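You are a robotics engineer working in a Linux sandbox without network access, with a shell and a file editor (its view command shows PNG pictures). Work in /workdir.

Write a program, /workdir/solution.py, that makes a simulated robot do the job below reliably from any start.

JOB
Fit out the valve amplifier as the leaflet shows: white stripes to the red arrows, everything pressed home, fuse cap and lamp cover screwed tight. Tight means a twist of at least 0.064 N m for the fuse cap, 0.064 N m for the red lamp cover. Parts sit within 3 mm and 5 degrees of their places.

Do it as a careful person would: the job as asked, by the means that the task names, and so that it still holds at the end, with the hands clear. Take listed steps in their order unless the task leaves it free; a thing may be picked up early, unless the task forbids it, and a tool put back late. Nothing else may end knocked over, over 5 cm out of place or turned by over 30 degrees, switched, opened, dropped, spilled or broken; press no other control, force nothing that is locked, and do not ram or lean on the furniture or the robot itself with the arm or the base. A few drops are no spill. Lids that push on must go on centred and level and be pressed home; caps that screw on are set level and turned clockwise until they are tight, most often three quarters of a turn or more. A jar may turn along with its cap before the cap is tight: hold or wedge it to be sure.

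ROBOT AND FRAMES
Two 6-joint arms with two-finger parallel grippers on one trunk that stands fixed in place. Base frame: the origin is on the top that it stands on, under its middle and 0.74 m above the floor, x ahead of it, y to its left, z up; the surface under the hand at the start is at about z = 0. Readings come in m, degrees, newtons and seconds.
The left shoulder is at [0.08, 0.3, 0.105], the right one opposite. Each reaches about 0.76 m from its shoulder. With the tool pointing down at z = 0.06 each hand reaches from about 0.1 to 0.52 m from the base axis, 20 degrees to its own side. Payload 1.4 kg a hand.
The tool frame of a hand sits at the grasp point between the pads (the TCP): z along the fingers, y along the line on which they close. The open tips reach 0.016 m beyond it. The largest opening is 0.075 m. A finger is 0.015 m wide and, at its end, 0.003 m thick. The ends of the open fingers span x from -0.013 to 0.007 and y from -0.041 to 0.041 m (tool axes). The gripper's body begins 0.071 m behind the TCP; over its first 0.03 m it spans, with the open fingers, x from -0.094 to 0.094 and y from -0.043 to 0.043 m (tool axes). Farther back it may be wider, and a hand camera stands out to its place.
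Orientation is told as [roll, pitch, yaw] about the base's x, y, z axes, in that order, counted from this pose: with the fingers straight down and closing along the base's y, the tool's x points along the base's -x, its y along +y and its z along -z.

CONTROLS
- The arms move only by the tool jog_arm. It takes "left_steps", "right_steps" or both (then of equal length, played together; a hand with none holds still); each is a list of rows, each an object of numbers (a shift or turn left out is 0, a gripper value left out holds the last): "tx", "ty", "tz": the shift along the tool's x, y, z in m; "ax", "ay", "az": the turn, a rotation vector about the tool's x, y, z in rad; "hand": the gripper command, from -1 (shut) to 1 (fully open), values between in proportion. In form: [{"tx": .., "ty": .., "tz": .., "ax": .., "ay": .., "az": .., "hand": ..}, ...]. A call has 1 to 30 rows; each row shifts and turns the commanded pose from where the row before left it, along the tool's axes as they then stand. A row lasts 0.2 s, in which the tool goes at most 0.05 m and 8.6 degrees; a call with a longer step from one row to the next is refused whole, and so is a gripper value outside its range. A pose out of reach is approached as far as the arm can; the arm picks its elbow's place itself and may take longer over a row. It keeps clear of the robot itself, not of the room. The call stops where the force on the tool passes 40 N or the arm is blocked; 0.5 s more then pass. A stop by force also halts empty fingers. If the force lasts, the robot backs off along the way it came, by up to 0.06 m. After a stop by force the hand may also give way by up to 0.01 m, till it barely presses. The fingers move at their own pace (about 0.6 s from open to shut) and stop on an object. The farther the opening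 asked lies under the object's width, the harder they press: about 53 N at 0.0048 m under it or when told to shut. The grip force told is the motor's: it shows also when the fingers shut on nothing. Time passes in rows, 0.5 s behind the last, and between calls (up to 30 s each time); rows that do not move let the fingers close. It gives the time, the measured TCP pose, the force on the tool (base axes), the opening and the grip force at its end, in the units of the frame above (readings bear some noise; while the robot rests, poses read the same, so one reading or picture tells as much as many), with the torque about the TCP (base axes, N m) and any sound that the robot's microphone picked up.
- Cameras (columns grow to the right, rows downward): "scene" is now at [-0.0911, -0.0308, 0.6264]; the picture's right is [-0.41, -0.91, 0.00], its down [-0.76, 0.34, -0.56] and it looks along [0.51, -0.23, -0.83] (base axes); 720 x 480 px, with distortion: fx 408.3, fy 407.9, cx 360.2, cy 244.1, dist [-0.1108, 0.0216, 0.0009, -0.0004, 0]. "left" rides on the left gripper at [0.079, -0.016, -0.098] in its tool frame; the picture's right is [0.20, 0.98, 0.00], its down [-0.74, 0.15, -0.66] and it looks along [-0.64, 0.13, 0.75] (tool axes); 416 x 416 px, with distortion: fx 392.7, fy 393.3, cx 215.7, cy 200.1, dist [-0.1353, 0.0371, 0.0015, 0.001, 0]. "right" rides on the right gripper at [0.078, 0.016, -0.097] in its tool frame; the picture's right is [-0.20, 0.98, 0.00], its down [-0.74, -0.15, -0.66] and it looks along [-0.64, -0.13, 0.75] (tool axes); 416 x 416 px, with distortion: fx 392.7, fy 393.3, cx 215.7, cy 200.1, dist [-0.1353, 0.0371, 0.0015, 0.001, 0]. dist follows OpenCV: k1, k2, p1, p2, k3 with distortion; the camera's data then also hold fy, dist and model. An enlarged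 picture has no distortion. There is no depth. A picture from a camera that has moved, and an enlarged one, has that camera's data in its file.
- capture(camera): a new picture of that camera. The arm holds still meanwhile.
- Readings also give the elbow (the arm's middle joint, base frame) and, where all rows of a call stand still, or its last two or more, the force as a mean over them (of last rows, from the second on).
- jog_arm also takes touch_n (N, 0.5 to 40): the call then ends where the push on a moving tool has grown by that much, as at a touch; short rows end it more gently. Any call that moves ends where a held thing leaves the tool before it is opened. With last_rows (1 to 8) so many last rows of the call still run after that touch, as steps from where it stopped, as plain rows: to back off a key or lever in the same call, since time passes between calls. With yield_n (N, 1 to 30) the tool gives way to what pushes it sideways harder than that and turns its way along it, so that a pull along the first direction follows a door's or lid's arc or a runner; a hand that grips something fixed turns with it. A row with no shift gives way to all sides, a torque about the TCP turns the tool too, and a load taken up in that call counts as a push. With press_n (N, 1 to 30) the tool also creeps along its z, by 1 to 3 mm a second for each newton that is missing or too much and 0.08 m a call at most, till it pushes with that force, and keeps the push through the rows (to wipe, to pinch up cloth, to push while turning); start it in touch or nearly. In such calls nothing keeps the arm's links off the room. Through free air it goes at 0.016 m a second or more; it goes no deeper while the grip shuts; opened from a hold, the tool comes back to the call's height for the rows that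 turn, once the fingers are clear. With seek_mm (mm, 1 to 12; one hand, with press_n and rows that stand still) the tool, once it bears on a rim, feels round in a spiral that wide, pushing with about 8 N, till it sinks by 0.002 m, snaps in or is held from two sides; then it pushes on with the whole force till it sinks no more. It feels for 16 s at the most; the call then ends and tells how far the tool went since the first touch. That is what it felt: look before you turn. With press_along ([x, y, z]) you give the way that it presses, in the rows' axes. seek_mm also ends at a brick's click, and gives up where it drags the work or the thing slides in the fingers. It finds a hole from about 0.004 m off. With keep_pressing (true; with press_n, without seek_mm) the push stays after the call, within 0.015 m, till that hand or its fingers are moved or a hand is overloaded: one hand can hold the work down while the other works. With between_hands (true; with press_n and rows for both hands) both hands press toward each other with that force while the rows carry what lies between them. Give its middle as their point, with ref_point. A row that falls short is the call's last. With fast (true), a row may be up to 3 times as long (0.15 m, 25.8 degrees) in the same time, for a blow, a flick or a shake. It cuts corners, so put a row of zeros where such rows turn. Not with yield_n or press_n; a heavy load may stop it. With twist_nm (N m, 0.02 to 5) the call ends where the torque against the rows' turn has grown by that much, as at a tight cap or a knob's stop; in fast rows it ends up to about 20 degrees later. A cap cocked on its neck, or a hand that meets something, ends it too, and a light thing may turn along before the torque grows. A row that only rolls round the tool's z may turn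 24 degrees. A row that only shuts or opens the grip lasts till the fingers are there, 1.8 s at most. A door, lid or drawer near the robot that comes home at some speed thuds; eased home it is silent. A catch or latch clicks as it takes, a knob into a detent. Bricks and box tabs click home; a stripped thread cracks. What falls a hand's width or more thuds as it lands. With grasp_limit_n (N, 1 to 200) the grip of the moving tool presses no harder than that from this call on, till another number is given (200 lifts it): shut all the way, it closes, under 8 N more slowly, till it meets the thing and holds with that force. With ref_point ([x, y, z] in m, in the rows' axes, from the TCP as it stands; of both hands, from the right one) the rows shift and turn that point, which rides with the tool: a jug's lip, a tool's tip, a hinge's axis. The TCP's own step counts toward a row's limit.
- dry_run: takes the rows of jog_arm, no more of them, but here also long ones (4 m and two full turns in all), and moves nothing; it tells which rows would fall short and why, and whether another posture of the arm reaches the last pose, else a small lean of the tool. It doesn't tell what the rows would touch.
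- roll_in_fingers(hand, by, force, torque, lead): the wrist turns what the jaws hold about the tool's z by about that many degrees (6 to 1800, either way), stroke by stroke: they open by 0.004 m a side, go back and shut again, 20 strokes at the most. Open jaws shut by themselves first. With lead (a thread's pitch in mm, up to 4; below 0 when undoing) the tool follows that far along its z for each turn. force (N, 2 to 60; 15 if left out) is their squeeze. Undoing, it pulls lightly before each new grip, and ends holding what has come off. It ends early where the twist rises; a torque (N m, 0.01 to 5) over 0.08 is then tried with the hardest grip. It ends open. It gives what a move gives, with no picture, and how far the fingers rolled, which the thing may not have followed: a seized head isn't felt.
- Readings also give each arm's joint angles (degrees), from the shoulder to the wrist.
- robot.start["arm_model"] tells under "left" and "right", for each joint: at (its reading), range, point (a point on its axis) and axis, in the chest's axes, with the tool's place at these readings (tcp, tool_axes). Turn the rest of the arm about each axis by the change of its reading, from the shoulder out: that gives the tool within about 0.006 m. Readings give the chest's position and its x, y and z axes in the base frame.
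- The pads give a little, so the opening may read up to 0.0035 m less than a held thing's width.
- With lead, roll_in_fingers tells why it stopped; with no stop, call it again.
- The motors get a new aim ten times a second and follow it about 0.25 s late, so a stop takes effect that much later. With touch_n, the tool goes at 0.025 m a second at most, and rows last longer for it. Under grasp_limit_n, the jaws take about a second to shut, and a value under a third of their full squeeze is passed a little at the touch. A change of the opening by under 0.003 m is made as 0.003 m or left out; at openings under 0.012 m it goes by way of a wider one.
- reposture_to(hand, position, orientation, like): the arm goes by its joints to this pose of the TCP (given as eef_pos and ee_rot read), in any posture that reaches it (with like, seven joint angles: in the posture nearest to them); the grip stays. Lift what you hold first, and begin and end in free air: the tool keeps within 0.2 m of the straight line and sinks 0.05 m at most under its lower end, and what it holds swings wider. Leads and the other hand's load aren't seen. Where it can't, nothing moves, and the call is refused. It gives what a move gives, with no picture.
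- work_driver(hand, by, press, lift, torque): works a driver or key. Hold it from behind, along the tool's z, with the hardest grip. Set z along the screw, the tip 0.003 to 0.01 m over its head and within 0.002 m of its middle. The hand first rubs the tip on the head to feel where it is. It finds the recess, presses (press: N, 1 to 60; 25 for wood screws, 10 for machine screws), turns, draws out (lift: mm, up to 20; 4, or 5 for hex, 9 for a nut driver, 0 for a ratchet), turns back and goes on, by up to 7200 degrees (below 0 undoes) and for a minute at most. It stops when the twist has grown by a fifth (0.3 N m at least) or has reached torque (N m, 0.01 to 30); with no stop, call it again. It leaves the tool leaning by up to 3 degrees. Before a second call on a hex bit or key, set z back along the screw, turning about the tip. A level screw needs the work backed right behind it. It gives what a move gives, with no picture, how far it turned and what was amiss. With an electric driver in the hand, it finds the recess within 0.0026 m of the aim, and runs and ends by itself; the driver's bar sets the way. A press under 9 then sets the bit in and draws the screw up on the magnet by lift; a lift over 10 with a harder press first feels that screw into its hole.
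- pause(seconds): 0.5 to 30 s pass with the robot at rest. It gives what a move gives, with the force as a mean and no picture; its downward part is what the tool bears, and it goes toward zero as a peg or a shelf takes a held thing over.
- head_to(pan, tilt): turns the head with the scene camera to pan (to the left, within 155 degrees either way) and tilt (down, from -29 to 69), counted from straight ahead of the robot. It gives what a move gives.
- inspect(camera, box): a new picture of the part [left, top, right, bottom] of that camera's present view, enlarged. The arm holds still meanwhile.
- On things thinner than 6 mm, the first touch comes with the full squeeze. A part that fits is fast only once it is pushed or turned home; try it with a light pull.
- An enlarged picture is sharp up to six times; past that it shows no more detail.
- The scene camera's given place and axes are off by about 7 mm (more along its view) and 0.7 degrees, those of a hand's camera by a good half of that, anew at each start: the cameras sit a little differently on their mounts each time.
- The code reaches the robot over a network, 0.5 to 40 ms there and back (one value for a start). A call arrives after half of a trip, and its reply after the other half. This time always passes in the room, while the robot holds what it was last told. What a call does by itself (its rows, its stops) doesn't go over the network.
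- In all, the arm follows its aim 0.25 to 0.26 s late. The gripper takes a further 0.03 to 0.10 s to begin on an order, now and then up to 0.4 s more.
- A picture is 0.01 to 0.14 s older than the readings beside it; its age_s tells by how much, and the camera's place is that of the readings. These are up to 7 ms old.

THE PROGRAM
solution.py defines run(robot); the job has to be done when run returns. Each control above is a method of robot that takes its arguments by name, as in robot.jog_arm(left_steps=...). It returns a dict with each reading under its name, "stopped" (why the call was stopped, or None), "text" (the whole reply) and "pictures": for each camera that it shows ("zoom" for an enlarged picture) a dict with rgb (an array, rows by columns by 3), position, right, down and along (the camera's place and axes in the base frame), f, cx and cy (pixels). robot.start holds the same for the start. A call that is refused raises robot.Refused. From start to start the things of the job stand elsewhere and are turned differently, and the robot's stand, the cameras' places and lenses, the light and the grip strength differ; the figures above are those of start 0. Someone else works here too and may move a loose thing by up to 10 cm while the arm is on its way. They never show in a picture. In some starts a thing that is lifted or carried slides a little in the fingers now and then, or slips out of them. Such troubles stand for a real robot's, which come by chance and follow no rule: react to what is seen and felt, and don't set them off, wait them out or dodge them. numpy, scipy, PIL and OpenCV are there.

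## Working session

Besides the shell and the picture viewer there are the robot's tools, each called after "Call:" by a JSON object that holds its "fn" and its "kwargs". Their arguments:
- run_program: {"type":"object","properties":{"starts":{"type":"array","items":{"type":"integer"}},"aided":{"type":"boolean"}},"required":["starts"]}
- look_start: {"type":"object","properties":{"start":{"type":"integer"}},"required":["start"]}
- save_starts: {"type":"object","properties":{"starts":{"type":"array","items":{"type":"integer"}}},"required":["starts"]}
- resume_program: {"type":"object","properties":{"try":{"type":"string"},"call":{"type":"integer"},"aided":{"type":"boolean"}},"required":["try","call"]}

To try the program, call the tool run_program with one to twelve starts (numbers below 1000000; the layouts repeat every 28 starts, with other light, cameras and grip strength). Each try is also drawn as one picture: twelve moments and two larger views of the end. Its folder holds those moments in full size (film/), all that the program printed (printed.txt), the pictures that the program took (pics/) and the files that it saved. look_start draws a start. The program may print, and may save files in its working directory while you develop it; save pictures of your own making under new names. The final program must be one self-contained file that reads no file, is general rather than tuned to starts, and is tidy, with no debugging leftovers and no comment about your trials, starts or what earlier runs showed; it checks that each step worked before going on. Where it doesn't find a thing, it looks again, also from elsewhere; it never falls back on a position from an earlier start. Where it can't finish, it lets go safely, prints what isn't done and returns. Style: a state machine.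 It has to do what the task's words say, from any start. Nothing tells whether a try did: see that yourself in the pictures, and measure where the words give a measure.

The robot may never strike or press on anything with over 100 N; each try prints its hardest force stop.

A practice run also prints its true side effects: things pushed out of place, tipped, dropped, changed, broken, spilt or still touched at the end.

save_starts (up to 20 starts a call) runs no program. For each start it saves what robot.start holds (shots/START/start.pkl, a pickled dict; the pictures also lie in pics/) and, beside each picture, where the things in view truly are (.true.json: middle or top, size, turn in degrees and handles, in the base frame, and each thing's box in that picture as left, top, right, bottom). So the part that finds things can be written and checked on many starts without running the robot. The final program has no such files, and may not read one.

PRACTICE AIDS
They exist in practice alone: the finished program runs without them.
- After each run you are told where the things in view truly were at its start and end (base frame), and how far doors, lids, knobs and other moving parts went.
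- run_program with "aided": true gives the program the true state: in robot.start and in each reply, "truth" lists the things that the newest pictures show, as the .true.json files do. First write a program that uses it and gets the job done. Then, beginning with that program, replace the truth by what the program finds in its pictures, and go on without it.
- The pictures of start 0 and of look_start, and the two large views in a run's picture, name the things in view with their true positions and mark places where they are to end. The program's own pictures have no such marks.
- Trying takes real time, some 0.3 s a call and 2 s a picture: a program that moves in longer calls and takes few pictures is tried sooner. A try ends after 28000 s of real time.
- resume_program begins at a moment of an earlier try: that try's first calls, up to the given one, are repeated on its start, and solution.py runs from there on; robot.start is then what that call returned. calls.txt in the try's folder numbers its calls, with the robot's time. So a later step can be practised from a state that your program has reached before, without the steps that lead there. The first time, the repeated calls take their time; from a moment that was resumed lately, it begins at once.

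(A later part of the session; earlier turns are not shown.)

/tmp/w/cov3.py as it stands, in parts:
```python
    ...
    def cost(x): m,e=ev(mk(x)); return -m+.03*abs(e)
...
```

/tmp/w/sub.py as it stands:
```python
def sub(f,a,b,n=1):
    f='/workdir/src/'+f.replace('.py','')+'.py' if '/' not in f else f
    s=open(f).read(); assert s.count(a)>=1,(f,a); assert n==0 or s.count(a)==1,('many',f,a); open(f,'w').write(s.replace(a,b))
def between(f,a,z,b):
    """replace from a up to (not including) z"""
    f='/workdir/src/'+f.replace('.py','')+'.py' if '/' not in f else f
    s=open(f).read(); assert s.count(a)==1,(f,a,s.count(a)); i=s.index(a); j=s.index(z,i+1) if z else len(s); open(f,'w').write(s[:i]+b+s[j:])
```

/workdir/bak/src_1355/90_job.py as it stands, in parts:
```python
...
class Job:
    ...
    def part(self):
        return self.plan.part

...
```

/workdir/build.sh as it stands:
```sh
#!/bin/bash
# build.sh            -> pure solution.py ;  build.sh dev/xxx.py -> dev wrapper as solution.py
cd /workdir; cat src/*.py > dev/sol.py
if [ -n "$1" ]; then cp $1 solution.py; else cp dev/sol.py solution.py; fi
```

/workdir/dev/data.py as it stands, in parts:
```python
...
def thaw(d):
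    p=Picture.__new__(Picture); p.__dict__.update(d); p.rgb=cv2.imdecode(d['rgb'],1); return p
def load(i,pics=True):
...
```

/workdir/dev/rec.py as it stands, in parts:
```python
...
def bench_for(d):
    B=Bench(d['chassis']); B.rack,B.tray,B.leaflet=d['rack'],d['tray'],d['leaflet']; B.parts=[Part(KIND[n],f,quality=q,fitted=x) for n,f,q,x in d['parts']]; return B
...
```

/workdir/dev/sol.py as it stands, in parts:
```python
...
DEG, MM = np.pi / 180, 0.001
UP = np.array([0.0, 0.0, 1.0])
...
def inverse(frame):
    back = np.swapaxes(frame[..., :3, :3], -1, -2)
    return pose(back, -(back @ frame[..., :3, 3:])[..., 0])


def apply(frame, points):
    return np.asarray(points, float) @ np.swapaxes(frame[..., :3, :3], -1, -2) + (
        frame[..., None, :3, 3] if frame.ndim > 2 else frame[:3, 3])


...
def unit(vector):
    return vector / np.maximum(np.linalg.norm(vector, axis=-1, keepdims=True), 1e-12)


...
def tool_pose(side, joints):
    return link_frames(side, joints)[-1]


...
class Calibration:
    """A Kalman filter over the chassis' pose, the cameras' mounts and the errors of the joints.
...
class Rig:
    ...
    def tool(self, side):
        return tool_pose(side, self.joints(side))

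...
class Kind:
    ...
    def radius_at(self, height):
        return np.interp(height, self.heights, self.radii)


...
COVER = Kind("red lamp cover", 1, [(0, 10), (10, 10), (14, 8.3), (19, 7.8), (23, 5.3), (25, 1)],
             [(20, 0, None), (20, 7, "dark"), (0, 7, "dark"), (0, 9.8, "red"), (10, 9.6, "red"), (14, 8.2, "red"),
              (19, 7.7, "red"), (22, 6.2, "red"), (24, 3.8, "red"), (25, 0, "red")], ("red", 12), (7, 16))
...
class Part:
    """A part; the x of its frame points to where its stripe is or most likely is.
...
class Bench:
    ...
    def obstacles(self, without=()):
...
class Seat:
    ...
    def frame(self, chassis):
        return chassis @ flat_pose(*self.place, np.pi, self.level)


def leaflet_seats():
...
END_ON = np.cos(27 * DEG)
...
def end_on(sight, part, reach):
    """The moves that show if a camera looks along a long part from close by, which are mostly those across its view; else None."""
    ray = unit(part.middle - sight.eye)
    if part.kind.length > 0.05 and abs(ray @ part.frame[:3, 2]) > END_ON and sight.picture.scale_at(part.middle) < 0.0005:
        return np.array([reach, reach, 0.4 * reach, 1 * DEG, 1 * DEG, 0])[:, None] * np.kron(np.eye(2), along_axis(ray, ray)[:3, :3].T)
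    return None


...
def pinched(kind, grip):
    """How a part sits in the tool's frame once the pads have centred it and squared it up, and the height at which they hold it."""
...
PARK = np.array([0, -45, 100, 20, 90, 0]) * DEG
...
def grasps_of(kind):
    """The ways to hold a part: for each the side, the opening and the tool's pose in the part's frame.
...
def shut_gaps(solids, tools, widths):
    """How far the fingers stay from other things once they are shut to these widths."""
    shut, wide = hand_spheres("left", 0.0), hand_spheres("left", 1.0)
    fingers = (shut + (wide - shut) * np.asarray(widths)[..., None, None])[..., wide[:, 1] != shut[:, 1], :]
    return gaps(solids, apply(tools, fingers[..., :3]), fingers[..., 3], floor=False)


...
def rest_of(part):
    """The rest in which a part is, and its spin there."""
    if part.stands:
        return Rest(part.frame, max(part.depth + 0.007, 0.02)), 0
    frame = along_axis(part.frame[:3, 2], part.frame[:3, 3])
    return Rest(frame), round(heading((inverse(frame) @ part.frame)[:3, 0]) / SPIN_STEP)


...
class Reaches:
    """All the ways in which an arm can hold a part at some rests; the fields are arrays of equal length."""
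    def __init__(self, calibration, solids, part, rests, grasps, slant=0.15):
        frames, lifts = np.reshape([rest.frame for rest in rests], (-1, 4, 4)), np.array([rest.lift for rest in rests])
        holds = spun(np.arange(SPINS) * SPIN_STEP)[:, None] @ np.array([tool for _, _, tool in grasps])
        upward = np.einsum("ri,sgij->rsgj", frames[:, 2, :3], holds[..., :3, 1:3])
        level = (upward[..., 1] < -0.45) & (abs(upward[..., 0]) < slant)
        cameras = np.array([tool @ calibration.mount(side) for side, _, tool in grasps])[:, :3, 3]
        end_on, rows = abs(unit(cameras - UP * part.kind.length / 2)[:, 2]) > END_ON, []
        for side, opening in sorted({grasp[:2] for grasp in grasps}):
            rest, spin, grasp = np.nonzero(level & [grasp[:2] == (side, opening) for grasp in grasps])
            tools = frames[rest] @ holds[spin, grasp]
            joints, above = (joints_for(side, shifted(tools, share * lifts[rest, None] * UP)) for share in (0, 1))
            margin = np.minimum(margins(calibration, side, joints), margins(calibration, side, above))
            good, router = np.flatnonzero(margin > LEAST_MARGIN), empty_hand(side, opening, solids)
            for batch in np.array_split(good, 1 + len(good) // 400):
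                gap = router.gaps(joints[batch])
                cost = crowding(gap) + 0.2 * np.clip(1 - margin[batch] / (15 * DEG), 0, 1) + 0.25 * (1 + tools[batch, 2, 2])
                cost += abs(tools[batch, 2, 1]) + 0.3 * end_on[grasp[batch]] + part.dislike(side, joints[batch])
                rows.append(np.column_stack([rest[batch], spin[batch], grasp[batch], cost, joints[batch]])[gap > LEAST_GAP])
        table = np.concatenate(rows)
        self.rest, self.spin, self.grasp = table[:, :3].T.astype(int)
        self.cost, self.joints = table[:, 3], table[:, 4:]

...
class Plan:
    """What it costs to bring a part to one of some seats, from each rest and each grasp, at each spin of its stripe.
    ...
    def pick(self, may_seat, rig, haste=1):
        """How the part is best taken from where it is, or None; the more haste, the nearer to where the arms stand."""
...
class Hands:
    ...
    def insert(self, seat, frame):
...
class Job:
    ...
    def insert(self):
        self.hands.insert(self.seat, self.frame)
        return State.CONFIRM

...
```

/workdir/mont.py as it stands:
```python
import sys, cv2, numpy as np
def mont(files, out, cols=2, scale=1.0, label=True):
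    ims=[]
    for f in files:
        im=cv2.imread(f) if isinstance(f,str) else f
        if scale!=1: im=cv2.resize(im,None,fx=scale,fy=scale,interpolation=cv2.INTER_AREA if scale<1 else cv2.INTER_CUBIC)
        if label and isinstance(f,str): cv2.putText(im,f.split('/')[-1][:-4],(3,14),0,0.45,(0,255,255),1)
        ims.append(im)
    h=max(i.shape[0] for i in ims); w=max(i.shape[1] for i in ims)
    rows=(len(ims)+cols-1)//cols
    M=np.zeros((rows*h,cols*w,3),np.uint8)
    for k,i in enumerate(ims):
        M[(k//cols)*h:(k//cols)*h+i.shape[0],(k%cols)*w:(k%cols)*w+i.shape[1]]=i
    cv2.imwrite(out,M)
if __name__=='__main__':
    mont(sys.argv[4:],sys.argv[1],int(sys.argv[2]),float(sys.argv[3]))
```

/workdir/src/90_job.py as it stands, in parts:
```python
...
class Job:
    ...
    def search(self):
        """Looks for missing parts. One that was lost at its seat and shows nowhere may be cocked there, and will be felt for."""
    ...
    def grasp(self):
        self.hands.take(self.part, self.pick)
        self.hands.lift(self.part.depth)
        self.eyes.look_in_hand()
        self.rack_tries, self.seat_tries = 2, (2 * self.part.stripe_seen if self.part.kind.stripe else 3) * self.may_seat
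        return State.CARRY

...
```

```bash
cd /tmp/w; cat > t2.py <<'EOF'
import sys; sys.path.insert(0,'/workdir/dev')
from rec import *
import sol
d=pickle.load(open(f'/workdir/runs/039_start10/m/020.pkl','rb')); d['p']=thaw(d['pic']); d['name']='x'
B=bench_for(d); K=COVER; C=Calibration(pickle.load(open('/workdir/shots/10/start.pkl','rb')))
class R:
    def joints(s,side): return PARK
    def would_reach(s,*a): return True
p=Part(K,d['frame'],quality=1); B.parts=[q for q in B.parts if q.kind is not K]+[p]
print(apply(inverse(B.chassis),p.middle)*1000,p.frame[:3,2])
seat=[s for s in leaflet_seats() if s.kind is K][0]
for p.setbacks in (0,1,3):
    pk=Plan(C,B,p,[seat],[]).pick(True,R()); print(pk and (pk.cost,pk.side,pk.opening,pk.tool[:3,2]*100,pk.tool[:3,1]*100,shut_gaps(B.obstacles([p]),pk.tool,.015)))
EOF
python3 t2.py; sed -n 86,100p /workdir/runs/039_start10/log.txt | cut -c1-250; cat /workdir/dev/symb.py | head -60
```

```text
[ -62.1 -120.6   66. ] [ 0.   1.  -0.1]
(np.float64(4.974997883765327), 'right', np.float64(0.03), array([  0. ,  17.7, -98.4]), array([100. ,  -0.1,  -0. ]), np.float64(0.0032620825365282627))
(np.float64(4.974997883765327), 'right', np.float64(0.03), array([  0. ,  17.7, -98.4]), array([100. ,  -0.1,  -0. ]), np.float64(0.0032620825365282627))
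(np.float64(4.974997883765327), 'right', np.float64(0.03), array([  0. ,  17.7, -98.4]), array([100. ,  -0.1,  -0. ]), np.float64(0.0032620825365282627))
 266 search cpu 1.5 [('blue capacitor', 1), ('tall valve', 1)] unseen 628
 266 search cpu 0.0 [('blue capacitor', 1), ('tall valve', 1)] unseen 628
 266 choose cpu 1.2 === red lamp cover at [ -61.8 -120.4   65.8] stands 0 may_seat 1 cost 3.2 right
 270    check #19 q 0.79 moved [-0.   0.2  0.3] stripe 0 or 1 
 270    GIVE UP pilot bulb [-134.9 -196.1   12.5]
 278    check #20 q 0.65 moved [-0.1 -0.4 -0.1] stripe 0 or 1 
 278    level 0.7 -> [-0.  -0.  -0.6]
 278 approach cpu 2.8 
 281    take w 17.6 miss [-2.6 -0.7  0.1] F [3.7 1.3 0.6] toolz [ -0.1 -57.1 -82.1] lean 60
 282    inhand #21 q 0.80 reg 0 stripe 0 d [-0.   1.2 -0.6] [0.8 1.8 0. ] foot [ -72.3 -127.9   71.7] 
 282 grasp cpu 0.3 
 287    ! jog_arm stopped in row 17 (right hand): the held thing left the tool; the commanded pose is now the measured one
 287 TROUBLE in carry : the right arm has stopped: stopped in row 17 (right hand): the held thing left the tool; the commanded pose is now the measured one
 287    GIVE UP red lamp cover [-78.5 -89.3 108. ]
 289 recover cpu 0.0 
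from data import *
KIND={k.name:k for k in KINDS}; LAY=pickle.load(open('/workdir/dev/layouts.pkl','rb'))
def bench_of(i):
    d=LAY[i]; B=Bench(d['chassis']); B.rack,B.tray,B.leaflet=d['rack'],d['tray'],d['leaflet']; B.parts=[Part(KIND[n],resting_frame(f[:3,3],f[:3,2]),stripe_seen=True) for n,f in d['parts']]
    return B,Calibration(pickle.load(open(f'/workdir/shots/{i}/start.pkl','rb')))
def future(B,seats): return [s for seat in seats if not seat.done for s in Part(seat.kind,seat.frame(B.chassis)).solids()]
class PO:
    joints=lambda s:PARK
    would_reach=lambda s,t:own_arm_gaps(s,joints_for(s,t))[0]>-.012
def leg(B,C,p,seat,seats,may):
    pl=Plan(C,B,p,[seat],future(B,seats)); pk=pl.pick(may,PO)
    if not pk or pk.cost>HOPELESS: return ('NOPICK' if not pk else 'NOPLAN(seat %.1f)'%pl.to_seat.min())+str(apply(inverse(B.chassis),p.middle)[:2]*100),None
    grip=inverse(pk.tool)@p.frame; ch=next(pl.puts(pk.side,pk.opening,grip,may,True),None)
    if not ch: return 'NOPUT',None
    where,p.frame=ch; T=inverse(grip); lean=np.arctan2(-(spun(-heading(T[:3,1])-np.pi/2)@T)[0,2],-T[2,2])/DEG
    return '%s%s%.0f%s '%('!'*int(pk.cost>7),pk.side[0],lean,'S' if isinstance(where,Seat) else 'h' if isinstance(where,Hole) else 's' if p.stands else 'l'),where
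def exposed(B,C,p,seats):
    step=min(s.step for s in seats if s.kind is p.kind)
    before=[x for s in seats if not s.done and s.step<=step and not(s.kind is p.kind and sum(q.kind is p.kind and not q.done for q in seats)==1) for x in Part(s.kind,s.frame(B.chassis)).solids()]
    if gaps(before,p.middle+[[0,0,.05]],.09,floor=False)>.05: return False
    return Reaches(C,B.obstacles([p])+before,p,[rest_of(p)[0]],grasps_of(p.kind),.3).cost.min(initial=9)>1.1
if __name__=='__main__':
  for i in map(int,sys.argv[1:]):
    B,C=bench_of(i); seats=leaflet_seats(); t0=time.time(); o=[]; legs=0
    for p in B.parts:
        if exposed(B,C,p,seats):
            t,w=leg(B,C,p,[s for s in seats if s.kind is p.kind][0],seats,False); legs+=1; o.append('*'+p.kind.name[:4]+':'+t.strip())
    for seat in seats:
        parts=[p for p in B.parts if p.kind is seat.kind and not p.fitted]
        if not parts: o.append('-'); continue
        picks=[Plan(C,B,p,[seat],future(B,seats)).pick(True,PO) for p in parts]
        k=min(range(len(parts)),key=lambda k:picks[k].cost if picks[k] else 99); p=parts[k]; txt=seat.kind.name.split()[0][:4]+seat.kind.name.split()[1][:2]+':'
        for n in range(6):
            t,where=leg(B,C,p,seat,seats,True); txt+=t; legs+=1
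            if not isinstance(where,Rest): break
        else: txt+='LOOP'
        p.frame=seat.frame(B.chassis); p.fitted=seat.done=True; o.append(txt.strip())
    print(i,'legs',legs,'%.0fs'%(time.time()-t0),'|'.join(o),flush=True)
```

```bash
cd /workdir; for s in 4 5 8 9; do echo "#### $s"; grep -h "TROUBLE\|===\|INJECT\|inject\|END\|Not done" runs/039_start$s/log.txt | cut -c1-170; done; cat dev/w_inj.py
```

```text
#### 4
  93 choose cpu 3.0 === fuse cap at [-216.  -317.4    8.5] stands 1 may_seat 1 cost 9.4 right
 124 choose cpu 1.1 === fuse cap at [-166.2  -42.4    9. ] stands 1 may_seat 1 cost 0.5 right
 158 INJECT unseen
 160 INJECT unseen
 160 TROUBLE in look_again : the fuse cap does not show in its seat
 217 choose cpu 1.3 === fuse cap at [-63.8 -85.8  87. ] stands 1 may_seat 1 cost 0.6 right
 230 TROUBLE in grasp : the fuse cap is stuck
 307 choose cpu 1.4 === red lamp cover at [  -1.1 -220.7   14.8] stands 0 may_seat 1 cost 4.9 right
 336 choose cpu 1.4 === red lamp cover at [-232.  -419.2    9.8] stands 0 may_seat 1 cost 2.6 right
 365 choose cpu 1.5 === red lamp cover at [-66. -45.  68.] stands 1 may_seat 1 cost 0.5 right
 481 END real 709 cpu 68
#### 5
  50 choose cpu 1.0 === tall valve at [-125.9  163.9   14.3] stands 0 may_seat 1 cost 3.3 right
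 133 TROUBLE in set_down : the tall valve does not go in
 192 TROUBLE in set_down : the tall valve does not go in
 203 choose cpu 1.0 === tall valve at [ 202.7 -353.7   34.7] stands 0 may_seat 1 cost 2.0 right
 239 choose cpu 1.2 === tall valve at [-72.4 256.5  58. ] stands 1 may_seat 1 cost 1.6 left
 268 choose cpu 1.3 === tall valve at [-74.  254.3  58. ] stands 1 may_seat 1 cost 0.3 right
 314 choose cpu 1.3 === tall valve at [-73.7 253.9  58. ] stands 1 may_seat 1 cost 0.3 right
 345 INJECT stripe
 345 TROUBLE in confirm : the stripe of the tall valve is off the arrow
 345 choose cpu 0.7 === tall valve at [61.8 34.4 95. ] stands 1 may_seat 1 cost 0.1 right
 384 choose cpu 0.6 === tall valve at [133.4 206.3  16. ] stands 0 may_seat 1 cost 4.5 right
 410 choose cpu 0.6 === tall valve at [-197.2 -348.1   16. ] stands 0 may_seat 1 cost 2.7 right
 444 choose cpu 0.6 === tall valve at [-72.  253.8  58. ] stands 1 may_seat 1 cost 1.0 left
 491 END real 778 cpu 68
#### 8
  49 choose cpu 0.3 === white fuse at [ -73.4 -261.    23.3] stands 1 may_seat 1 cost 1.0 right
  78 INJECT dropmat
  87 choose cpu 0.4 === white fuse at [ -74.2 -258.5   22.3] stands 1 may_seat 1 cost 1.0 right
 110 choose cpu 0.6 === pilot bulb at [-258.5  -85.3   13. ] stands 1 may_seat 1 cost 0.7 right
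 122 INJECT dropmat
 130 choose cpu 0.5 === pilot bulb at [-256.9  -83.    13. ] stands 1 may_seat 1 cost 0.6 right
 156 END real 244 cpu 35
#### 9
  50 choose cpu 2.0 === short valve at [-253.   115.4   14.3] stands 0 may_seat 1 cost 2.8 left
 105 choose cpu 2.4 === short valve at [-79.7 259.2  46. ] stands 1 may_seat 1 cost 1.3 left
 152 INJECT dropin
 162 choose cpu 1.5 === short valve at [207.2 321.6  13.2] stands 0 may_seat 1 cost 4.4 left
 187 choose cpu 1.5 === short valve at [-177.8  378.1   14.1] stands 0 may_seat 1 cost 2.4 left
 217 choose cpu 1.5 === short valve at [-72.8 257.3  46. ] stands 1 may_seat 1 cost 1.6 left
 244 choose cpu 1.5 === short valve at [-72.8 258.3  46. ] stands 1 may_seat 1 cost 0.4 right
 298 choose cpu 0.7 === short valve at [-125.3   62.4   13.9] stands 0 may_seat 1 cost 4.8 left
 333 choose cpu 1.0 === short valve at [-80.8 324.   46. ] stands 1 may_seat 1 cost 0.4 right
 365 END real 569 cpu 58
import sys; sys.path.insert(0,'/workdir/dev')
from wrap import *
SUB={1:((7,),None,None,()),4:((7,),None,'unseen',(CAP,)),5:((2,),(TALL,),'stripe',(TALL,)),6:((8,),None,'drop',(KNOB,)),
     7:((3,),None,'drop',(CAPACITOR,)),8:((6,),None,'dropmat',(FUSE,BULB)),9:((4,),None,'dropin',(SHORT,)),10:((7,),None,'drop',(COVER,))}
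def run(robot):
    n=int(os.getcwd().split('start')[-1]); steps,kinds,what,on=SUB[n]
    sol.MOST_SETBACKS=14; LIMIT[0]=480
    job=harness(robot,steps=steps,kinds=kinds)
    if what: inject(job,what,on)
    go(job)
```

```bash
cd /tmp/w; cat > t3.py <<'EOF'
import sys; sys.path.insert(0,'/workdir/dev')
from rec import *
d=pickle.load(open(f'/workdir/runs/039_start10/m/020.pkl','rb')); d['p']=thaw(d['pic']); d['name']='x'
B=bench_for(d); K=COVER; C=Calibration(pickle.load(open('/workdir/shots/10/start.pkl','rb')))
p=Part(K,d['frame'],quality=1); B.parts=[q for q in B.parts if q.kind is not K]+[p]
rest,spin=rest_of(p); G=grasps_of(K); S=B.obstacles([p])
w=Reaches(C,S,p,[rest],G,.3)
for i in range(len(w.cost)):
    side,o,_=G[w.grasp[i]]; t=tool_pose(side,w.joints[i]); h=pinched(K,inverse(t)@p.frame)[1]
    if side=='right': print('%.2f'%w.cost[i],t[:3,2]*100,'h %.0f'%(h*1000),'shut %.1f'%(1000*shut_gaps(S,t,2*K.radius_at(h)-.001)))
EOF
python3 t3.py | sort | head -24; awk '$1>=50 && $1<=204' /workdir/runs/039_start5/log.txt | grep -v "search\|hover miss\|twist" | cut -c1-200
```

```text
0.47 [ -0.   -8.4 -99.6] h 7 shut 6.0
0.53 [  0.   17.7 -98.4] h 7 shut 5.9
0.56 [  0.   17.7 -98.4] h 7 shut 4.3
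0.59 [ -0.  -27.2 -96.2] h 7 shut 5.4
0.74 [ -0.1 -45.1 -89.2] h 7 shut 4.7
0.78 [  0.1  42.6 -90.5] h 6 shut 1.3
0.80 [ -0.1 -45.1 -89.2] h 7 shut -0.5
0.85 [ -0.   -8.4 -99.6] h 7 shut -1.8
0.85 [ -0.  -27.2 -96.2] h 7 shut -1.8
0.92 [ -0.1 -57.1 -82.1] h 17 shut -3.7
0.94 [ -0.1 -57.1 -82.1] h 7 shut -2.0
1.02 [  0.1  42.6 -90.5] h 7 shut 4.8
1.10 [ -0.1 -57.1 -82.1] h 17 shut -0.6
1.17 [ -0.1 -57.1 -82.1] h 7 shut 4.2
1.29 [ -0.1 -64.  -76.8] h 8 shut 3.2
  50    rack scene n 8 True el 58 d [3.5 1.3] 0.5 cam moved [0.9 0.2 1.1] [ 0.  -0.1 -0. ]
  50 survey cpu 20.3 [('short valve', 1), ('valve shield', 1), ('fuse cap', 1)] unseen 739
  50 choose cpu 1.0 === tall valve at [-125.9  163.9   14.3] stands 0 may_seat 1 cost 3.3 right
  73    check #1 q 0.44 moved [ 0.1 -0.5 -0.4] stripe 0 or 1 
  78    check #2 q 0.39 moved [ 0.7 -0.3  4. ] stripe 0 or 1 
  78 approach cpu 1.9 
  81    take w 30.0 miss [-0.4 -1.3 -0.5] F [-1.1 -0.5  0.7] toolz [ 39.   52.8 -75.5] lean 50
  82    inhand #3 q 0.30 reg 0 stripe 0 d [-0.2 -1.9  0. ] [-1.3 -0.   0. ] foot [-105.3  187.8   40.5] 
  82 grasp cpu 0.3 
  87    rack right n 5 True el 70 d [ 0.6 -0.9] -0.3 cam moved [0.2 1.  0.8] [ 0.2 -0.1 -0. ]
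  88 carry cpu 0.4 -> hole [-10.4 257.8   8. ] toolz [ 75.1   0.9 -66. ]
  88    inhand #4 q 0.66 reg 0 stripe 0 d [  0.8 -17.4  -1.1] [-11.  -0.   0.] foot [-35.9 255.8  37.5] 
  88    rack right n 3 True el 78 d [-0.1  0.2] 0.2 cam moved [ 0.9 -0.9 -0.8] [-0.   0.1 -0.2]
  89    inhand #5 q 0.62 reg 0 stripe 0 d [-0.1 -0.  -0. ] [0. 0. 0.] foot [-13.7 254.6  35.3] 
  89    rack right n 4 True el 83 d [ 0.3 -0.1] 0.1 cam moved [-0.3  0.7  0.7] [ 0.1 -0.1  0.1]
  90    inhand #6 q 0.63 reg 0 stripe 0 d [-0.1  0.3  0. ] [0.2 0.  0. ] foot [-11.5 254.3  36.4] 
  90    rack right n 4 True el 83 d [ 0.1 -0.1] 0.0 cam moved [-0.2 -0.2 -0.4] [-0.1 -0.   0.1]
  98    push 4.0 foot [ -9.2 246.6  18.8] F [-0.4 -0.5  3.3]
  98    slide [-0.2 -1.   0. ] -> False foot [ -9.2 246.6  18.8] aim [ -9.5 256.8   8. ]
  98    inhand #7 q 0.59 reg 0 stripe 0 d [-0.1  0.3  1.2] [0. 0. 0.] foot [ -9.5 246.6  20. ] 
  98    rack right n 4 True el 83 d [-0.7 -0. ] 0.0 cam moved [1.  0.1 0.9] [ 0.1 -0.2 -0.1]
 106    push 4.0 foot [-10.9 249.1  20.4] F [-0.1  1.3  4.3]
 106    slide [-0.2 -1.   0. ] -> False foot [-10.9 249.1  20.4] aim [-10.2 256.8   8. ]
 106    inhand #8 q 0.58 reg 0 stripe 0 d [-0.2 -0.1 -0.4] [0.1 0.  0. ] foot [-10.8 248.9  20. ] 
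 106    rack right n 4 True el 83 d [ 0.3 -0.3] -0.1 cam moved [-0.2  0.6  0.3] [ 0.1 -0.   0. ]
 115    push 4.0 foot [ -6.1 246.4  19.4] F [-0.2 -5.4  3.4]
 115    slide [-0.2 -1.   0. ] -> False foot [ -6.1 246.4  19.4] aim [ -6.1 255.8   8. ]
 115    inhand #9 q 0.60 reg 0 stripe 0 d [-0.   0.1  0.6] [0. 0. 0.] foot [ -6.2 246.4  20. ] 
 115    rack right n 4 True el 83 d [-0.4  0. ] 0.0 cam moved [0.8 0.2 0.7] [ 0.1 -0.1 -0.1]
 124    push 4.0 foot [-12.5 248.5  20.8] F [-0.8 -1.2  2.4]
 124    slide [-0.2 -1.   0. ] -> False foot [-12.5 248.5  20.8] aim [-14.2 257.3   8. ]
 124    inhand #10 q 0.59 reg 0 stripe 0 d [-0.  -0.  -0.8] [0. 0. 0.] foot [-12.4 248.5  20. ] 
 124    rack right n 4 True el 83 d [ 0.1 -0.1] 0.0 cam moved [-0.1  0.3 -0.1] [ 0.1  0.  -0. ]
 133    push 4.0 foot [-10.  245.1  19.8] F [-0.2  0.9  4. ]
 133    slide [-0.2 -1.   0. ] -> False foot [-10.  245.1  19.8] aim [-10.3 256.5   8. ]
 133    inhand #11 q 0.60 reg 0 stripe 0 d [ 0.  -0.2  0.2] [0. 0. 0.] foot [ -9.8 245.1  20. ] 
 133    rack right n 4 True el 83 d [ 0.2 -0. ] 0.0 cam moved [0.1 0.4 0.5] [ 0.1 -0.1 -0. ]
 133 TROUBLE in set_down : the tall valve does not go in
 134 recover cpu 0.0 
 141    rack right n 5 True el 85 d [-1.   0.4] -0.0 cam moved [ 1.1 -0.4 -0.6] [-0.1 -0.1 -0. ]
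 142 carry cpu 0.4 -> hole [-72.4 319.8   8. ] toolz [-43.4  43.3 -79. ]
 142    inhand #12 q 0.56 reg 0 stripe 0 d [ 0.1  0.7 -0.2] [0. 0. 0.] foot [-39.6 286.7  40.2] 
 142    rack right n 2 True el 82 d [-0.1  0.4] 0.1 cam moved [ 1.  -1.4 -0.7] [-0.2  0.  -0.2]
 144    inhand #13 q 0.45 reg 0 stripe 0 d [-0.4  0.2 -0.1] [-0.2 -0.   0. ] foot [-75.1 315.9  35. ] 
 144    rack right n 1 False el 81 d [0. 0.] -0.0 cam moved [ 0. -0. -0.] [0. 0. 0.]
 145    inhand #14 q 0.45 reg 0 stripe 0 d [ 0.1 -0.3 -0.1] [0. 0. 0.] foot [-74.6 316.   35. ] 
 145    rack right n 1 False el 81 d [0. 0.] -0.0 cam moved [ 0. -0. -0.] [0. 0. 0.]
 155    push 4.0 foot [-79.9 309.9  18.6] F [0.9 1.3 4.5]
 155    slide [-0.5 -0.8  0. ] -> False foot [-79.9 309.9  18.6] aim [-73.1 319.2   8. ]
 155    inhand #15 q 0.46 reg 0 stripe 0 d [-0.1  0.2  1.4] [-0.1 -0.   0. ] foot [-79.7 309.9  20. ] 
 155    rack right n 0 False el 81 d [0. 0.] -0.0 cam moved [ 0.  0. -0.] [0. 0. 0.]
 164    push 4.0 foot [-80.3 312.   19.9] F [1.7 2.6 5.9]
 164    slide [-0.5 -0.8  0. ] -> False foot [-80.3 312.   19.9] aim [-73.1 319.2   8. ]
 164    inhand #16 q 0.46 reg 0 stripe 0 d [-0.   0.5  0.1] [0. 0. 0.] foot [-79.9 311.6  20. ] 
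 164    rack right n 0 False el 81 d [0. 0.] -0.0 cam moved [ 0. -0. -0.] [0. 0. 0.]
 174    push 4.0 foot [-77.4 310.5  20.1] F [ 0.4 -0.2  4.9]
 174    slide [-0.5 -0.8  0. ] -> False foot [-77.4 310.5  20.1] aim [-69.9 317.    8. ]
 174    inhand #17 q 0.46 reg 0 stripe 0 d [ 0.4  0.3 -0.1] [0.1 0.  0. ] foot [-77.4 310.   20. ] 
 174    rack right n 0 False el 81 d [0. 0.] -0.0 cam moved [ 0.  0. -0.] [0. 0. 0.]
 184    push 4.0 foot [-78.9 322.4  16.9] F [0.8 1.9 3.8]
 184    slide [-0.5 -0.8  0. ] -> False foot [-81.  325.2  17.2] aim [-76.4 321.4   8. ]
 184    inhand #18 q 0.46 reg 0 stripe 0 d [-0.5  0.1  2.8] [0.2 0.  0. ] foot [-80.6 325.4  20. ] 
 184    rack right n 1 False el 84 d [0. 0.] -0.0 cam moved [ 0. -0. -0.] [0. 0. 0.]
 192    push 4.0 foot [-77.1 314.6  22.6] F [-1.8 -2.6  3.2]
 192    slide [-0.5 -0.8  0. ] -> False foot [-77.1 314.6  22.6] aim [-73.1 319.2   8. ]
 192    inhand #19 q 0.45 reg 0 stripe 0 d [-0.3  0.1 -2.6] [-0.4 -0.   0. ] foot [-76.8 314.8  20. ] 
 192    rack right n 1 False el 82 d [0. 0.] -0.0 cam moved [ 0.  0. -0.] [0. 0. 0.]
 192 TROUBLE in set_down : the tall valve does not go in
 193 recover cpu 0.0 
 199 carry cpu 0.9 -> lay [ 242.3 -331.6   13.5] toolz [ 39.9  22.8 -88.8]
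 199    inhand #20 q 0.59 reg 0 stripe 0 d [ 0.8 -1.2 -2.4] [0.8 0.  0. ] foot [ 242.4 -330.3   34.1] 
 203 set_down cpu 0.3 
 203 choose cpu 1.0 === tall valve at [ 202.7 -353.7   34.7] stands 0 may_seat 1 cost 2.0 right
```

```bash
cd /workdir; rm -f /tmp/a.png; python3 mont.py /tmp/a.png 3 1.0 runs/039_start5/m/00{1,2,3,4,7}.jpg runs/039_start5/m/014.jpg; python3 -c "
from PIL import Image; print(Image.open('/tmp/a.png').size)"
```

```text
(2496, 1664)
```

View /tmp/a.png

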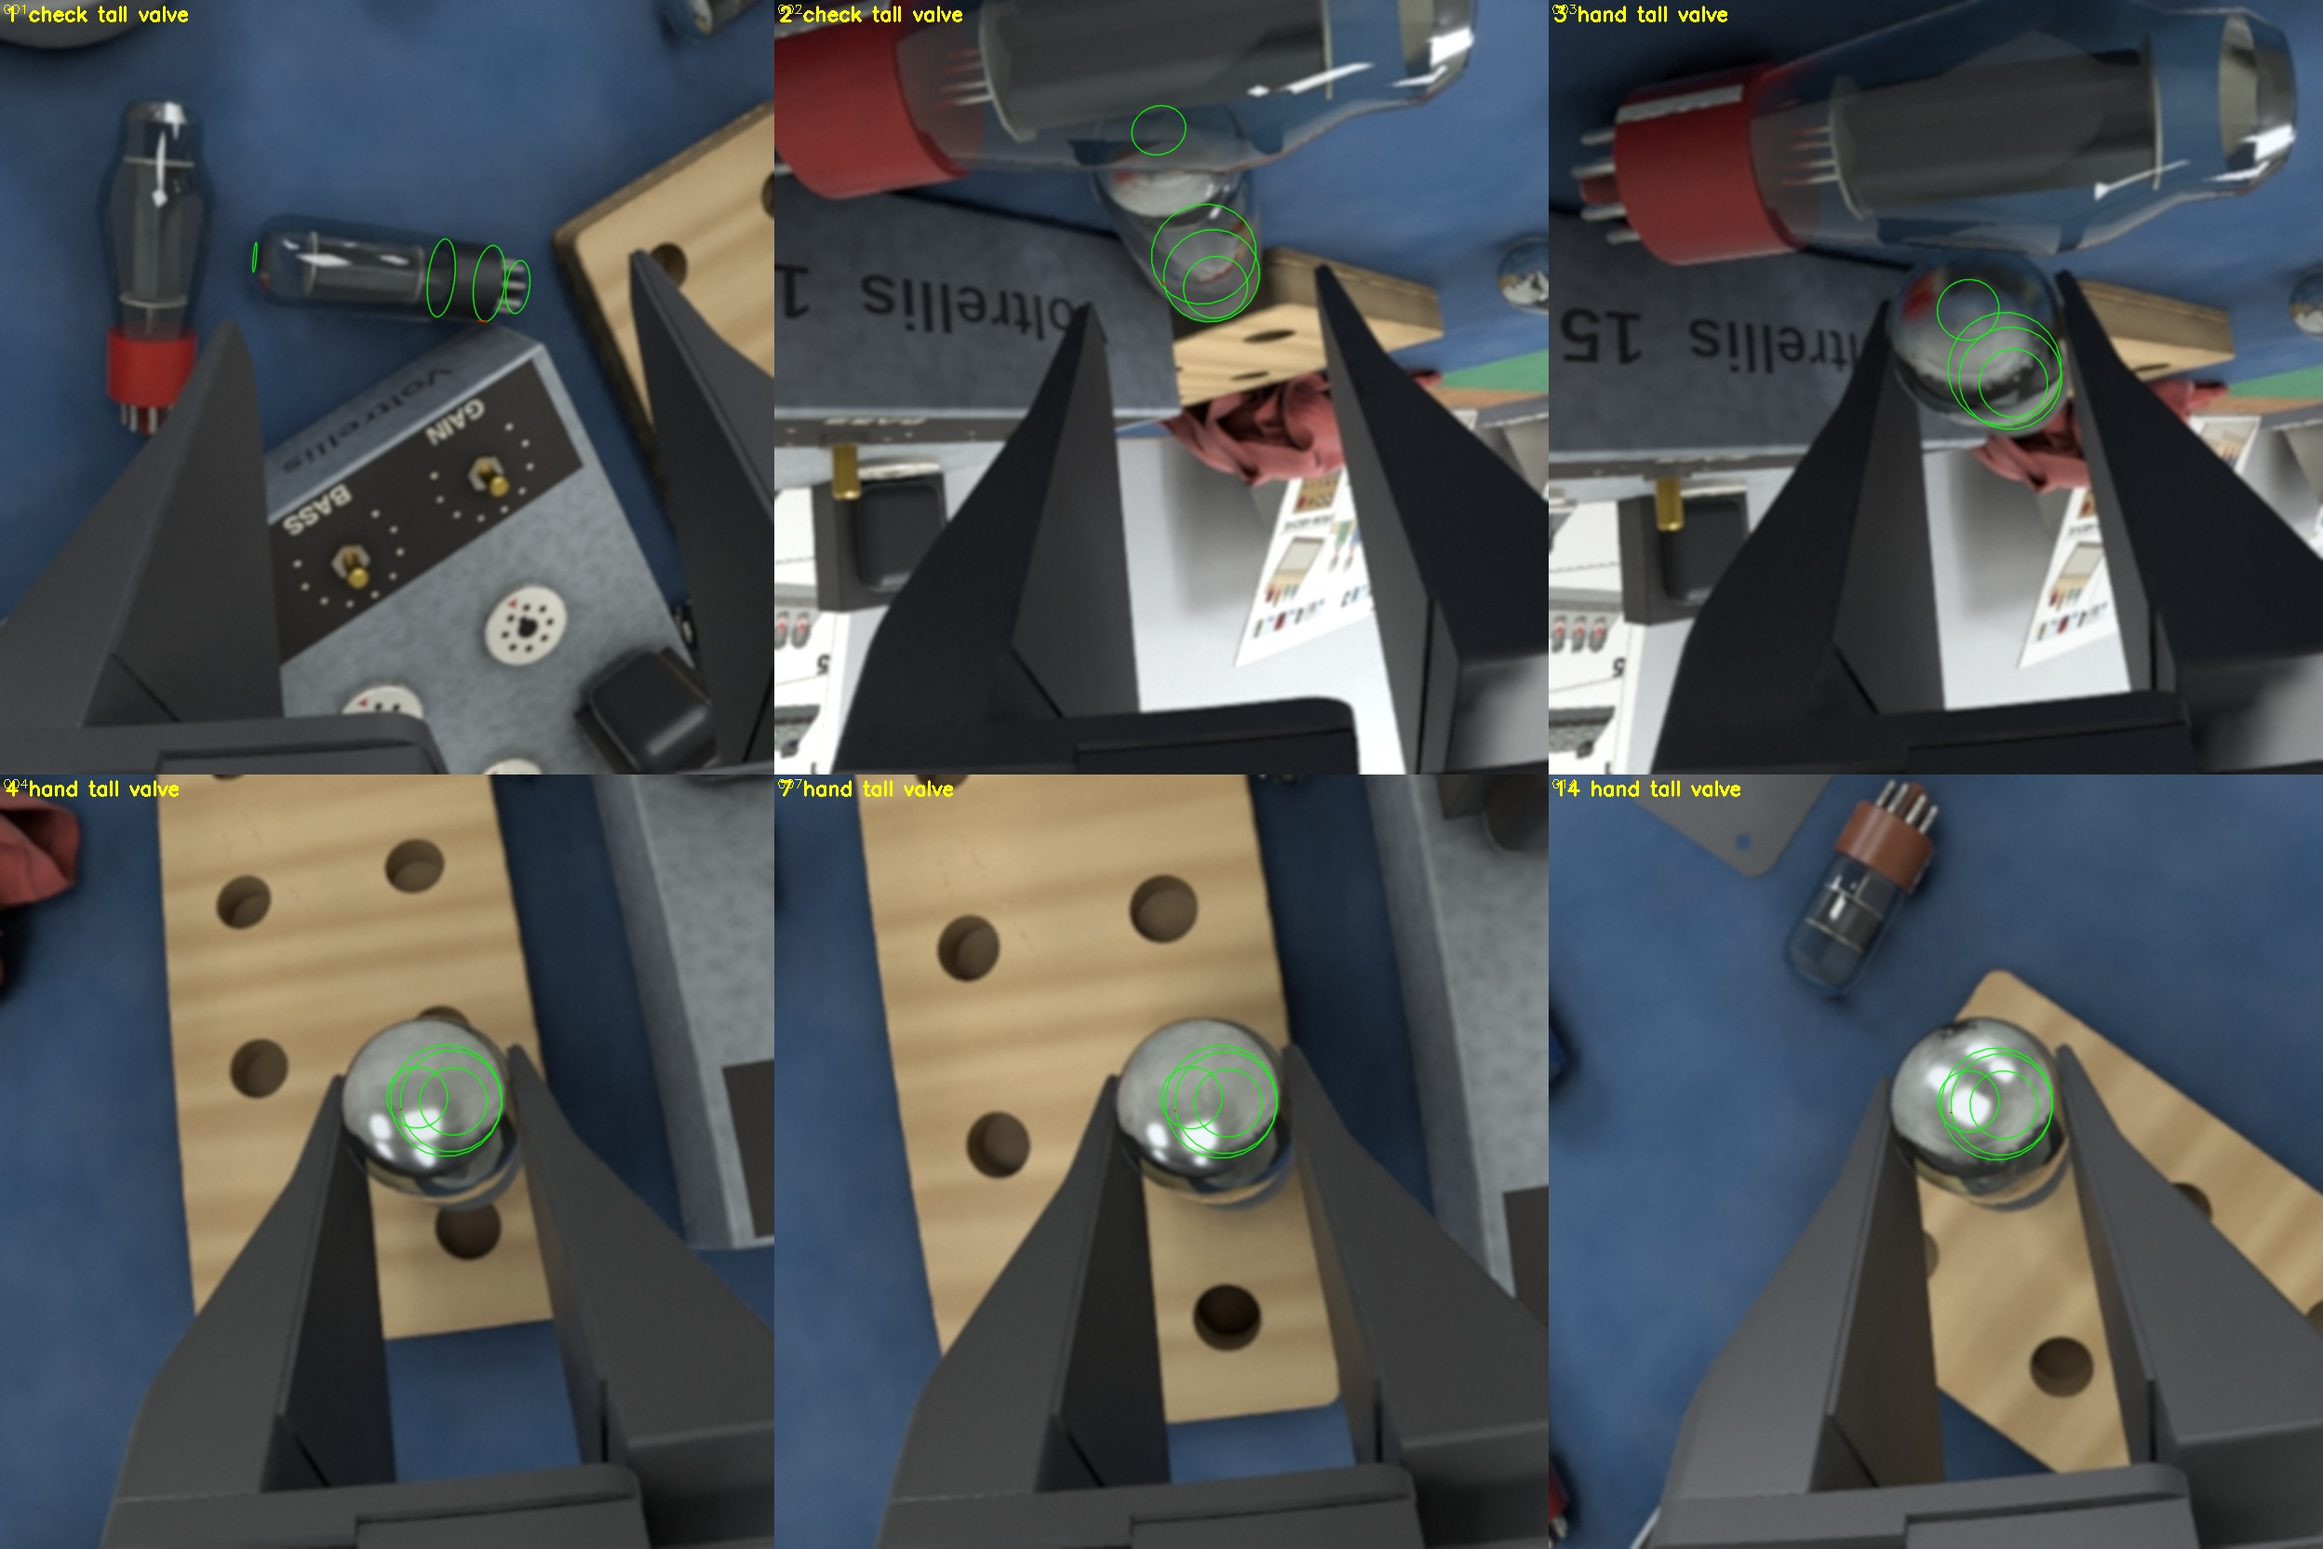

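```bash
cd /workdir; cat > /tmp/w/t4.py <<'EOF'
import glob,re,collections
S=collections.defaultdict(list)
for f in sorted(glob.glob('/workdir/runs/0[23][0-9]_start*/log.txt')):
    if int(f.split('/')[3][:3])<28: continue
    kind=lean=None; cur=None
    for l in open(f):
        m=re.search(r'=== (.*?) at',l)
        if m: kind=m[1]; cur=None
        m=re.search(r'take w .* lean (-?\d+)',l)
        if m: lean=int(m[1])
        if '-> hole' in l: cur=[0,0]; S[(kind,10*round(lean/10))].append(cur)
        elif 'carry cpu' in l: cur=None
        if cur and 'slide' in l: cur[0]+=1
        if cur and 'does not go in' in l: cur[1]=1
for k in sorted(S): print(k,' '.join('%d%s'%(a,'X'*b) for a,b in S[k]))
EOF
python3 /tmp/w/t4.py; grep -n "END_ON" src/*.py | cut -c1-200; sed -n 191,221p src/65_edges.py
```

```text
src/60_vision.py:27:END_ON = np.cos(27 * DEG)
src/65_edges.py:140:    if part.kind.length > 0.05 and abs(ray @ part.frame[:3, 2]) > END_ON and sight.picture.scale_at(part.middle) < 0.0005:
src/65_edges.py:195:    pads, across = tool[:3, 1], abs(unit(part.middle - sight.eye) @ part.frame[:3, 2]) > END_ON
src/70_plan.py:159:        end_on, rows = abs(unit(cameras - UP * part.kind.length / 2)[:, 2]) > END_ON, []
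def fit_held(sight, part, tool):
    """Fits a part between the fingers: as it was, as it has slid down, or anywhere near; returns the share of its edges that are met."""
    kind, squared = part.kind, pinched(part.kind, inverse(tool) @ part.frame)
    pinch, least, skew = apply(tool @ squared[0], squared[1] * UP), DOUBTFUL * kind.least, 4 * DEG if kind.length > 0.05 else 10 * DEG
    pads, across = tool[:3, 1], abs(unit(part.middle - sight.eye) @ part.frame[:3, 2]) > END_ON
    down = unit(pads * pads[2] - UP)
    ways = np.kron(np.eye(2), [np.cross(pads, down), pads, down])
    still = np.array([0.0008, 0.0004, 0.0008, 0.7 * DEG, 1 * DEG, 0.7 * DEG])[:, None] * ways
    slid = np.array([0.0012, 0.0005, 0.003, 1.5 * DEG, 2 * DEG, 1.5 * DEG])[:, None] * ways
    loose = np.array([0.003, 0.0005, 0.003, 1.5 * DEG, 5 * DEG, 1.5 * DEG])[:, None] * ways
    if across:
        still[3::2] = slid[3::2] = loose[3::2] = 0
        still[:3, :3] -= 0.7 * np.outer(still[:3, :3] @ part.frame[:3, 2], part.frame[:3, 2])

    def likely(frame, met):
        grip = inverse(tool) @ frame
        square, height = pinched(kind, grip)
        off = np.linalg.norm(apply(grip, height * UP) - apply(square, height * UP)) > 0.003 or grip[:3, 2] @ square[:3, 2] < np.cos(skew)
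        return (part.frame, min(met, 0.6 * kind.least)) if off else (frame, met)

    frame, met = likely(*fit_edges(sight, kind, part.frame, pinch, still))
    lower, near = np.outer((1.5, 3), np.eye(6)[2]), 1.8 * np.vstack([np.eye(6)[::2], -np.eye(6)[::2]])
    far = np.array([(x, 0, z, 0, turn, 0) for x, z, turn in itertools.product((-3, 0, 3), (-3, 0, 3), (-4, 0, 4))])
    for moves, starts, gain in ((slid, lower, 0.05), (loose, near, 0.12), (loose, far, 0.05)):
        if starts is not far or met < least:
            other, better = fit_near(sight, kind, tool @ squared[0], pinch, moves, starts, likely)
            if better > max(met + gain + 0.1 * across, least):
                frame, met = other, better
    if met > least:
        part.move_to(frame[:3, 3], frame[:3, 2])
    return metTraceback (most recent call last):
  File "/tmp/w/t4.py", line 11, in <module>
    if '-> hole' in l: cur=[0,0]; S[(kind,10*round(lean/10))].append(cur)
                                                   ~~~~^~~
TypeError: unsupported operand type(s) for /: 'NoneType' and 'int'
```

```bash
cd /workdir; sed -i 's/if .-> hole. in l:/if "-> hole" in l and lean is not None:/' /tmp/w/t4.py; python3 /tmp/w/t4.py
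```

```text
('blue capacitor', 50) 1
('short valve', 20) 1
('short valve', 40) 1
('short valve', 60) 1 1
('tall valve', 0) 1 1
('tall valve', 50) 5X 5X
('tall valve', 60) 1 1
```

```bash
cd /workdir; export OMP_NUM_THREADS=1 OPENBLAS_NUM_THREADS=1; cd dev; (python3 symb.py 5 12 > /tmp/w/s0a.txt & python3 symb.py 9 15 > /tmp/w/s0b.txt; wait); cat /tmp/w/s0?.txt; cd /tmp/w; cat > e4.py <<'EOF'
from sub import *
sub('70_plan','''        end_on, rows = abs(unit(cameras - UP * part.kind.length / 2)[:, 2]) > END_ON, []
''','''        facing, rows = abs(unit(cameras - UP * part.kind.length / 2)[:, 2]), []
        hidden = 0.3 * (facing > END_ON) + 0.5 * (facing > np.cos(13 * DEG)) * bool(part.kind.stripe)
''')
sub('70_plan','0.3 * end_on[grasp[batch]]','hidden[grasp[batch]]')
EOF
python3 e4.py; cd /workdir; ./build.sh dev/w_inj.py; cd dev; (python3 symb.py 5 12 > /tmp/w/s1a.txt & python3 symb.py 9 15 > /tmp/w/s1b.txt; wait); cat /tmp/w/s1?.txt
```

```text
5 legs 40 82s *valv:r-68l|*fuse:!r-25s|tallva:r-50h l16S|tallva:r120l l-60h r16S|rectva:l-79l l45h r16S|blueca:l60h r24S|blueca:r-40h r24S|shorva:l-45h l16S|shorva:r105l l-45h l16S|shorva:l90l l60h l24S|valvsh:r60s l16S|valvsh:r-45s r16S|valvsh:r105l l-45s r16S|whitfu:r8S|pilobu:r8S|fuseca:r8S|redla:r90l r60s r16S|creakn:r8S|creakn:r8S|creakn:r-8S|creakn:r40s r8S
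12 legs 38 89s *tall:!l74l|tallva:l55h l16S|tallva:l90l l60h l24S|rectva:r-40h l16h r32S|blueca:l32S|blueca:!l131l l50h r32S|shorva:l16S|shorva:l-55h l16S|shorva:l-120l l-55h l16S|valvsh:r105l l60s l16S|valvsh:r90l l60s l16S|valvsh:r-105l r-45s r16S|whitfu:r8S|pilobu:r8S|fuseca:r8S|redla:r60s r16S|creakn:r8S|creakn:r32S|creakn:r-8S|creakn:r-32s r8S
9 legs 38 94s *red :!l134l|tallva:r-60h l24S|tallva:l105l l60h r8S|rectva:l16h r8S|blueca:l105l r60h r8S|blueca:!l-66l l50h r8S|shorva:l60h l16S|shorva:l105l l55h r16S|shorva:r-90l r60h r16S|valvsh:r60s r16S|valvsh:r-45s r16S|valvsh:r90l r55s r16S|whitfu:r8S|pilobu:r8S|fuseca:r8S|redla:r-50s r8S|creakn:r8S|creakn:r16S|creakn:r8S|creakn:r0S
15 legs 37 82s tallva:l-50h r16S|tallva:l-90l l60h r8S|rectva:l24h r16S|blueca:l16h r16S|blueca:l105l l50h r16S|shorva:r90l l60h l16S|shorva:r-90l r60h r16S|shorva:l-105l l50h r16S|valvsh:r-50s r16S|valvsh:r-55s r16S|valvsh:r-90l r50s r16S|whitfu:r8S|pilobu:r8S|fuseca:r8S|redla:r60s r8S|creakn:r8S|creakn:r8S|creakn:r32S|creakn:r32S
5 legs 40 79s *valv:r-68l|*fuse:!r-25s|tallva:r-50h l16S|tallva:r120l l-60h r16S|rectva:l-79l l45h r16S|blueca:l60h r24S|blueca:r-55h r24S|shorva:l-50h l16S|shorva:r105l l-50h l16S|shorva:l90l l60h l24S|valvsh:r60s l16S|valvsh:r-45s r16S|valvsh:r105l l-45s r16S|whitfu:r8S|pilobu:r8S|fuseca:r8S|redla:r90l r60s r16S|creakn:r8S|creakn:r8S|creakn:r-8S|creakn:r40s r8S
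12 legs 38 89s *tall:!l74l|tallva:l55h l16S|tallva:l90l l60h l24S|rectva:l90l l55h l32S|blueca:l32S|blueca:!l131l l50h r32S|shorva:l16S|shorva:l-55h l16S|shorva:l-120l l-55h l16S|valvsh:r105l l60s l16S|valvsh:r90l l60s l16S|valvsh:r-105l r-45s r16S|whitfu:r8S|pilobu:r8S|fuseca:r8S|redla:r60s r16S|creakn:r8S|creakn:r32S|creakn:r-8S|creakn:r-32s r8S
9 legs 38 94s *red :!l134l|tallva:r-60h l24S|tallva:l105l l60h r8S|rectva:l16h r8S|blueca:l105l r60h r8S|blueca:!l-66l l50h r8S|shorva:l60h l16S|shorva:l105l l55h r16S|shorva:r-90l r60h r16S|valvsh:r60s r16S|valvsh:r-45s r16S|valvsh:r90l r55s r16S|whitfu:r8S|pilobu:r8S|fuseca:r8S|redla:r-50s r8S|creakn:r8S|creakn:r16S|creakn:r8S|creakn:r0S
15 legs 37 83s tallva:l-50h r16S|tallva:l-90l l60h r8S|rectva:l24h r16S|blueca:l16h r16S|blueca:l105l l50h r16S|shorva:r90l l60h l16S|shorva:r-90l r60h r16S|shorva:l-105l l50h r16S|valvsh:r-50s r16S|valvsh:r-55s r16S|valvsh:r-90l r50s r16S|whitfu:r8S|pilobu:r8S|fuseca:r8S|redla:r60s r8S|creakn:r8S|creakn:r8S|creakn:r32S|creakn:r32S
```

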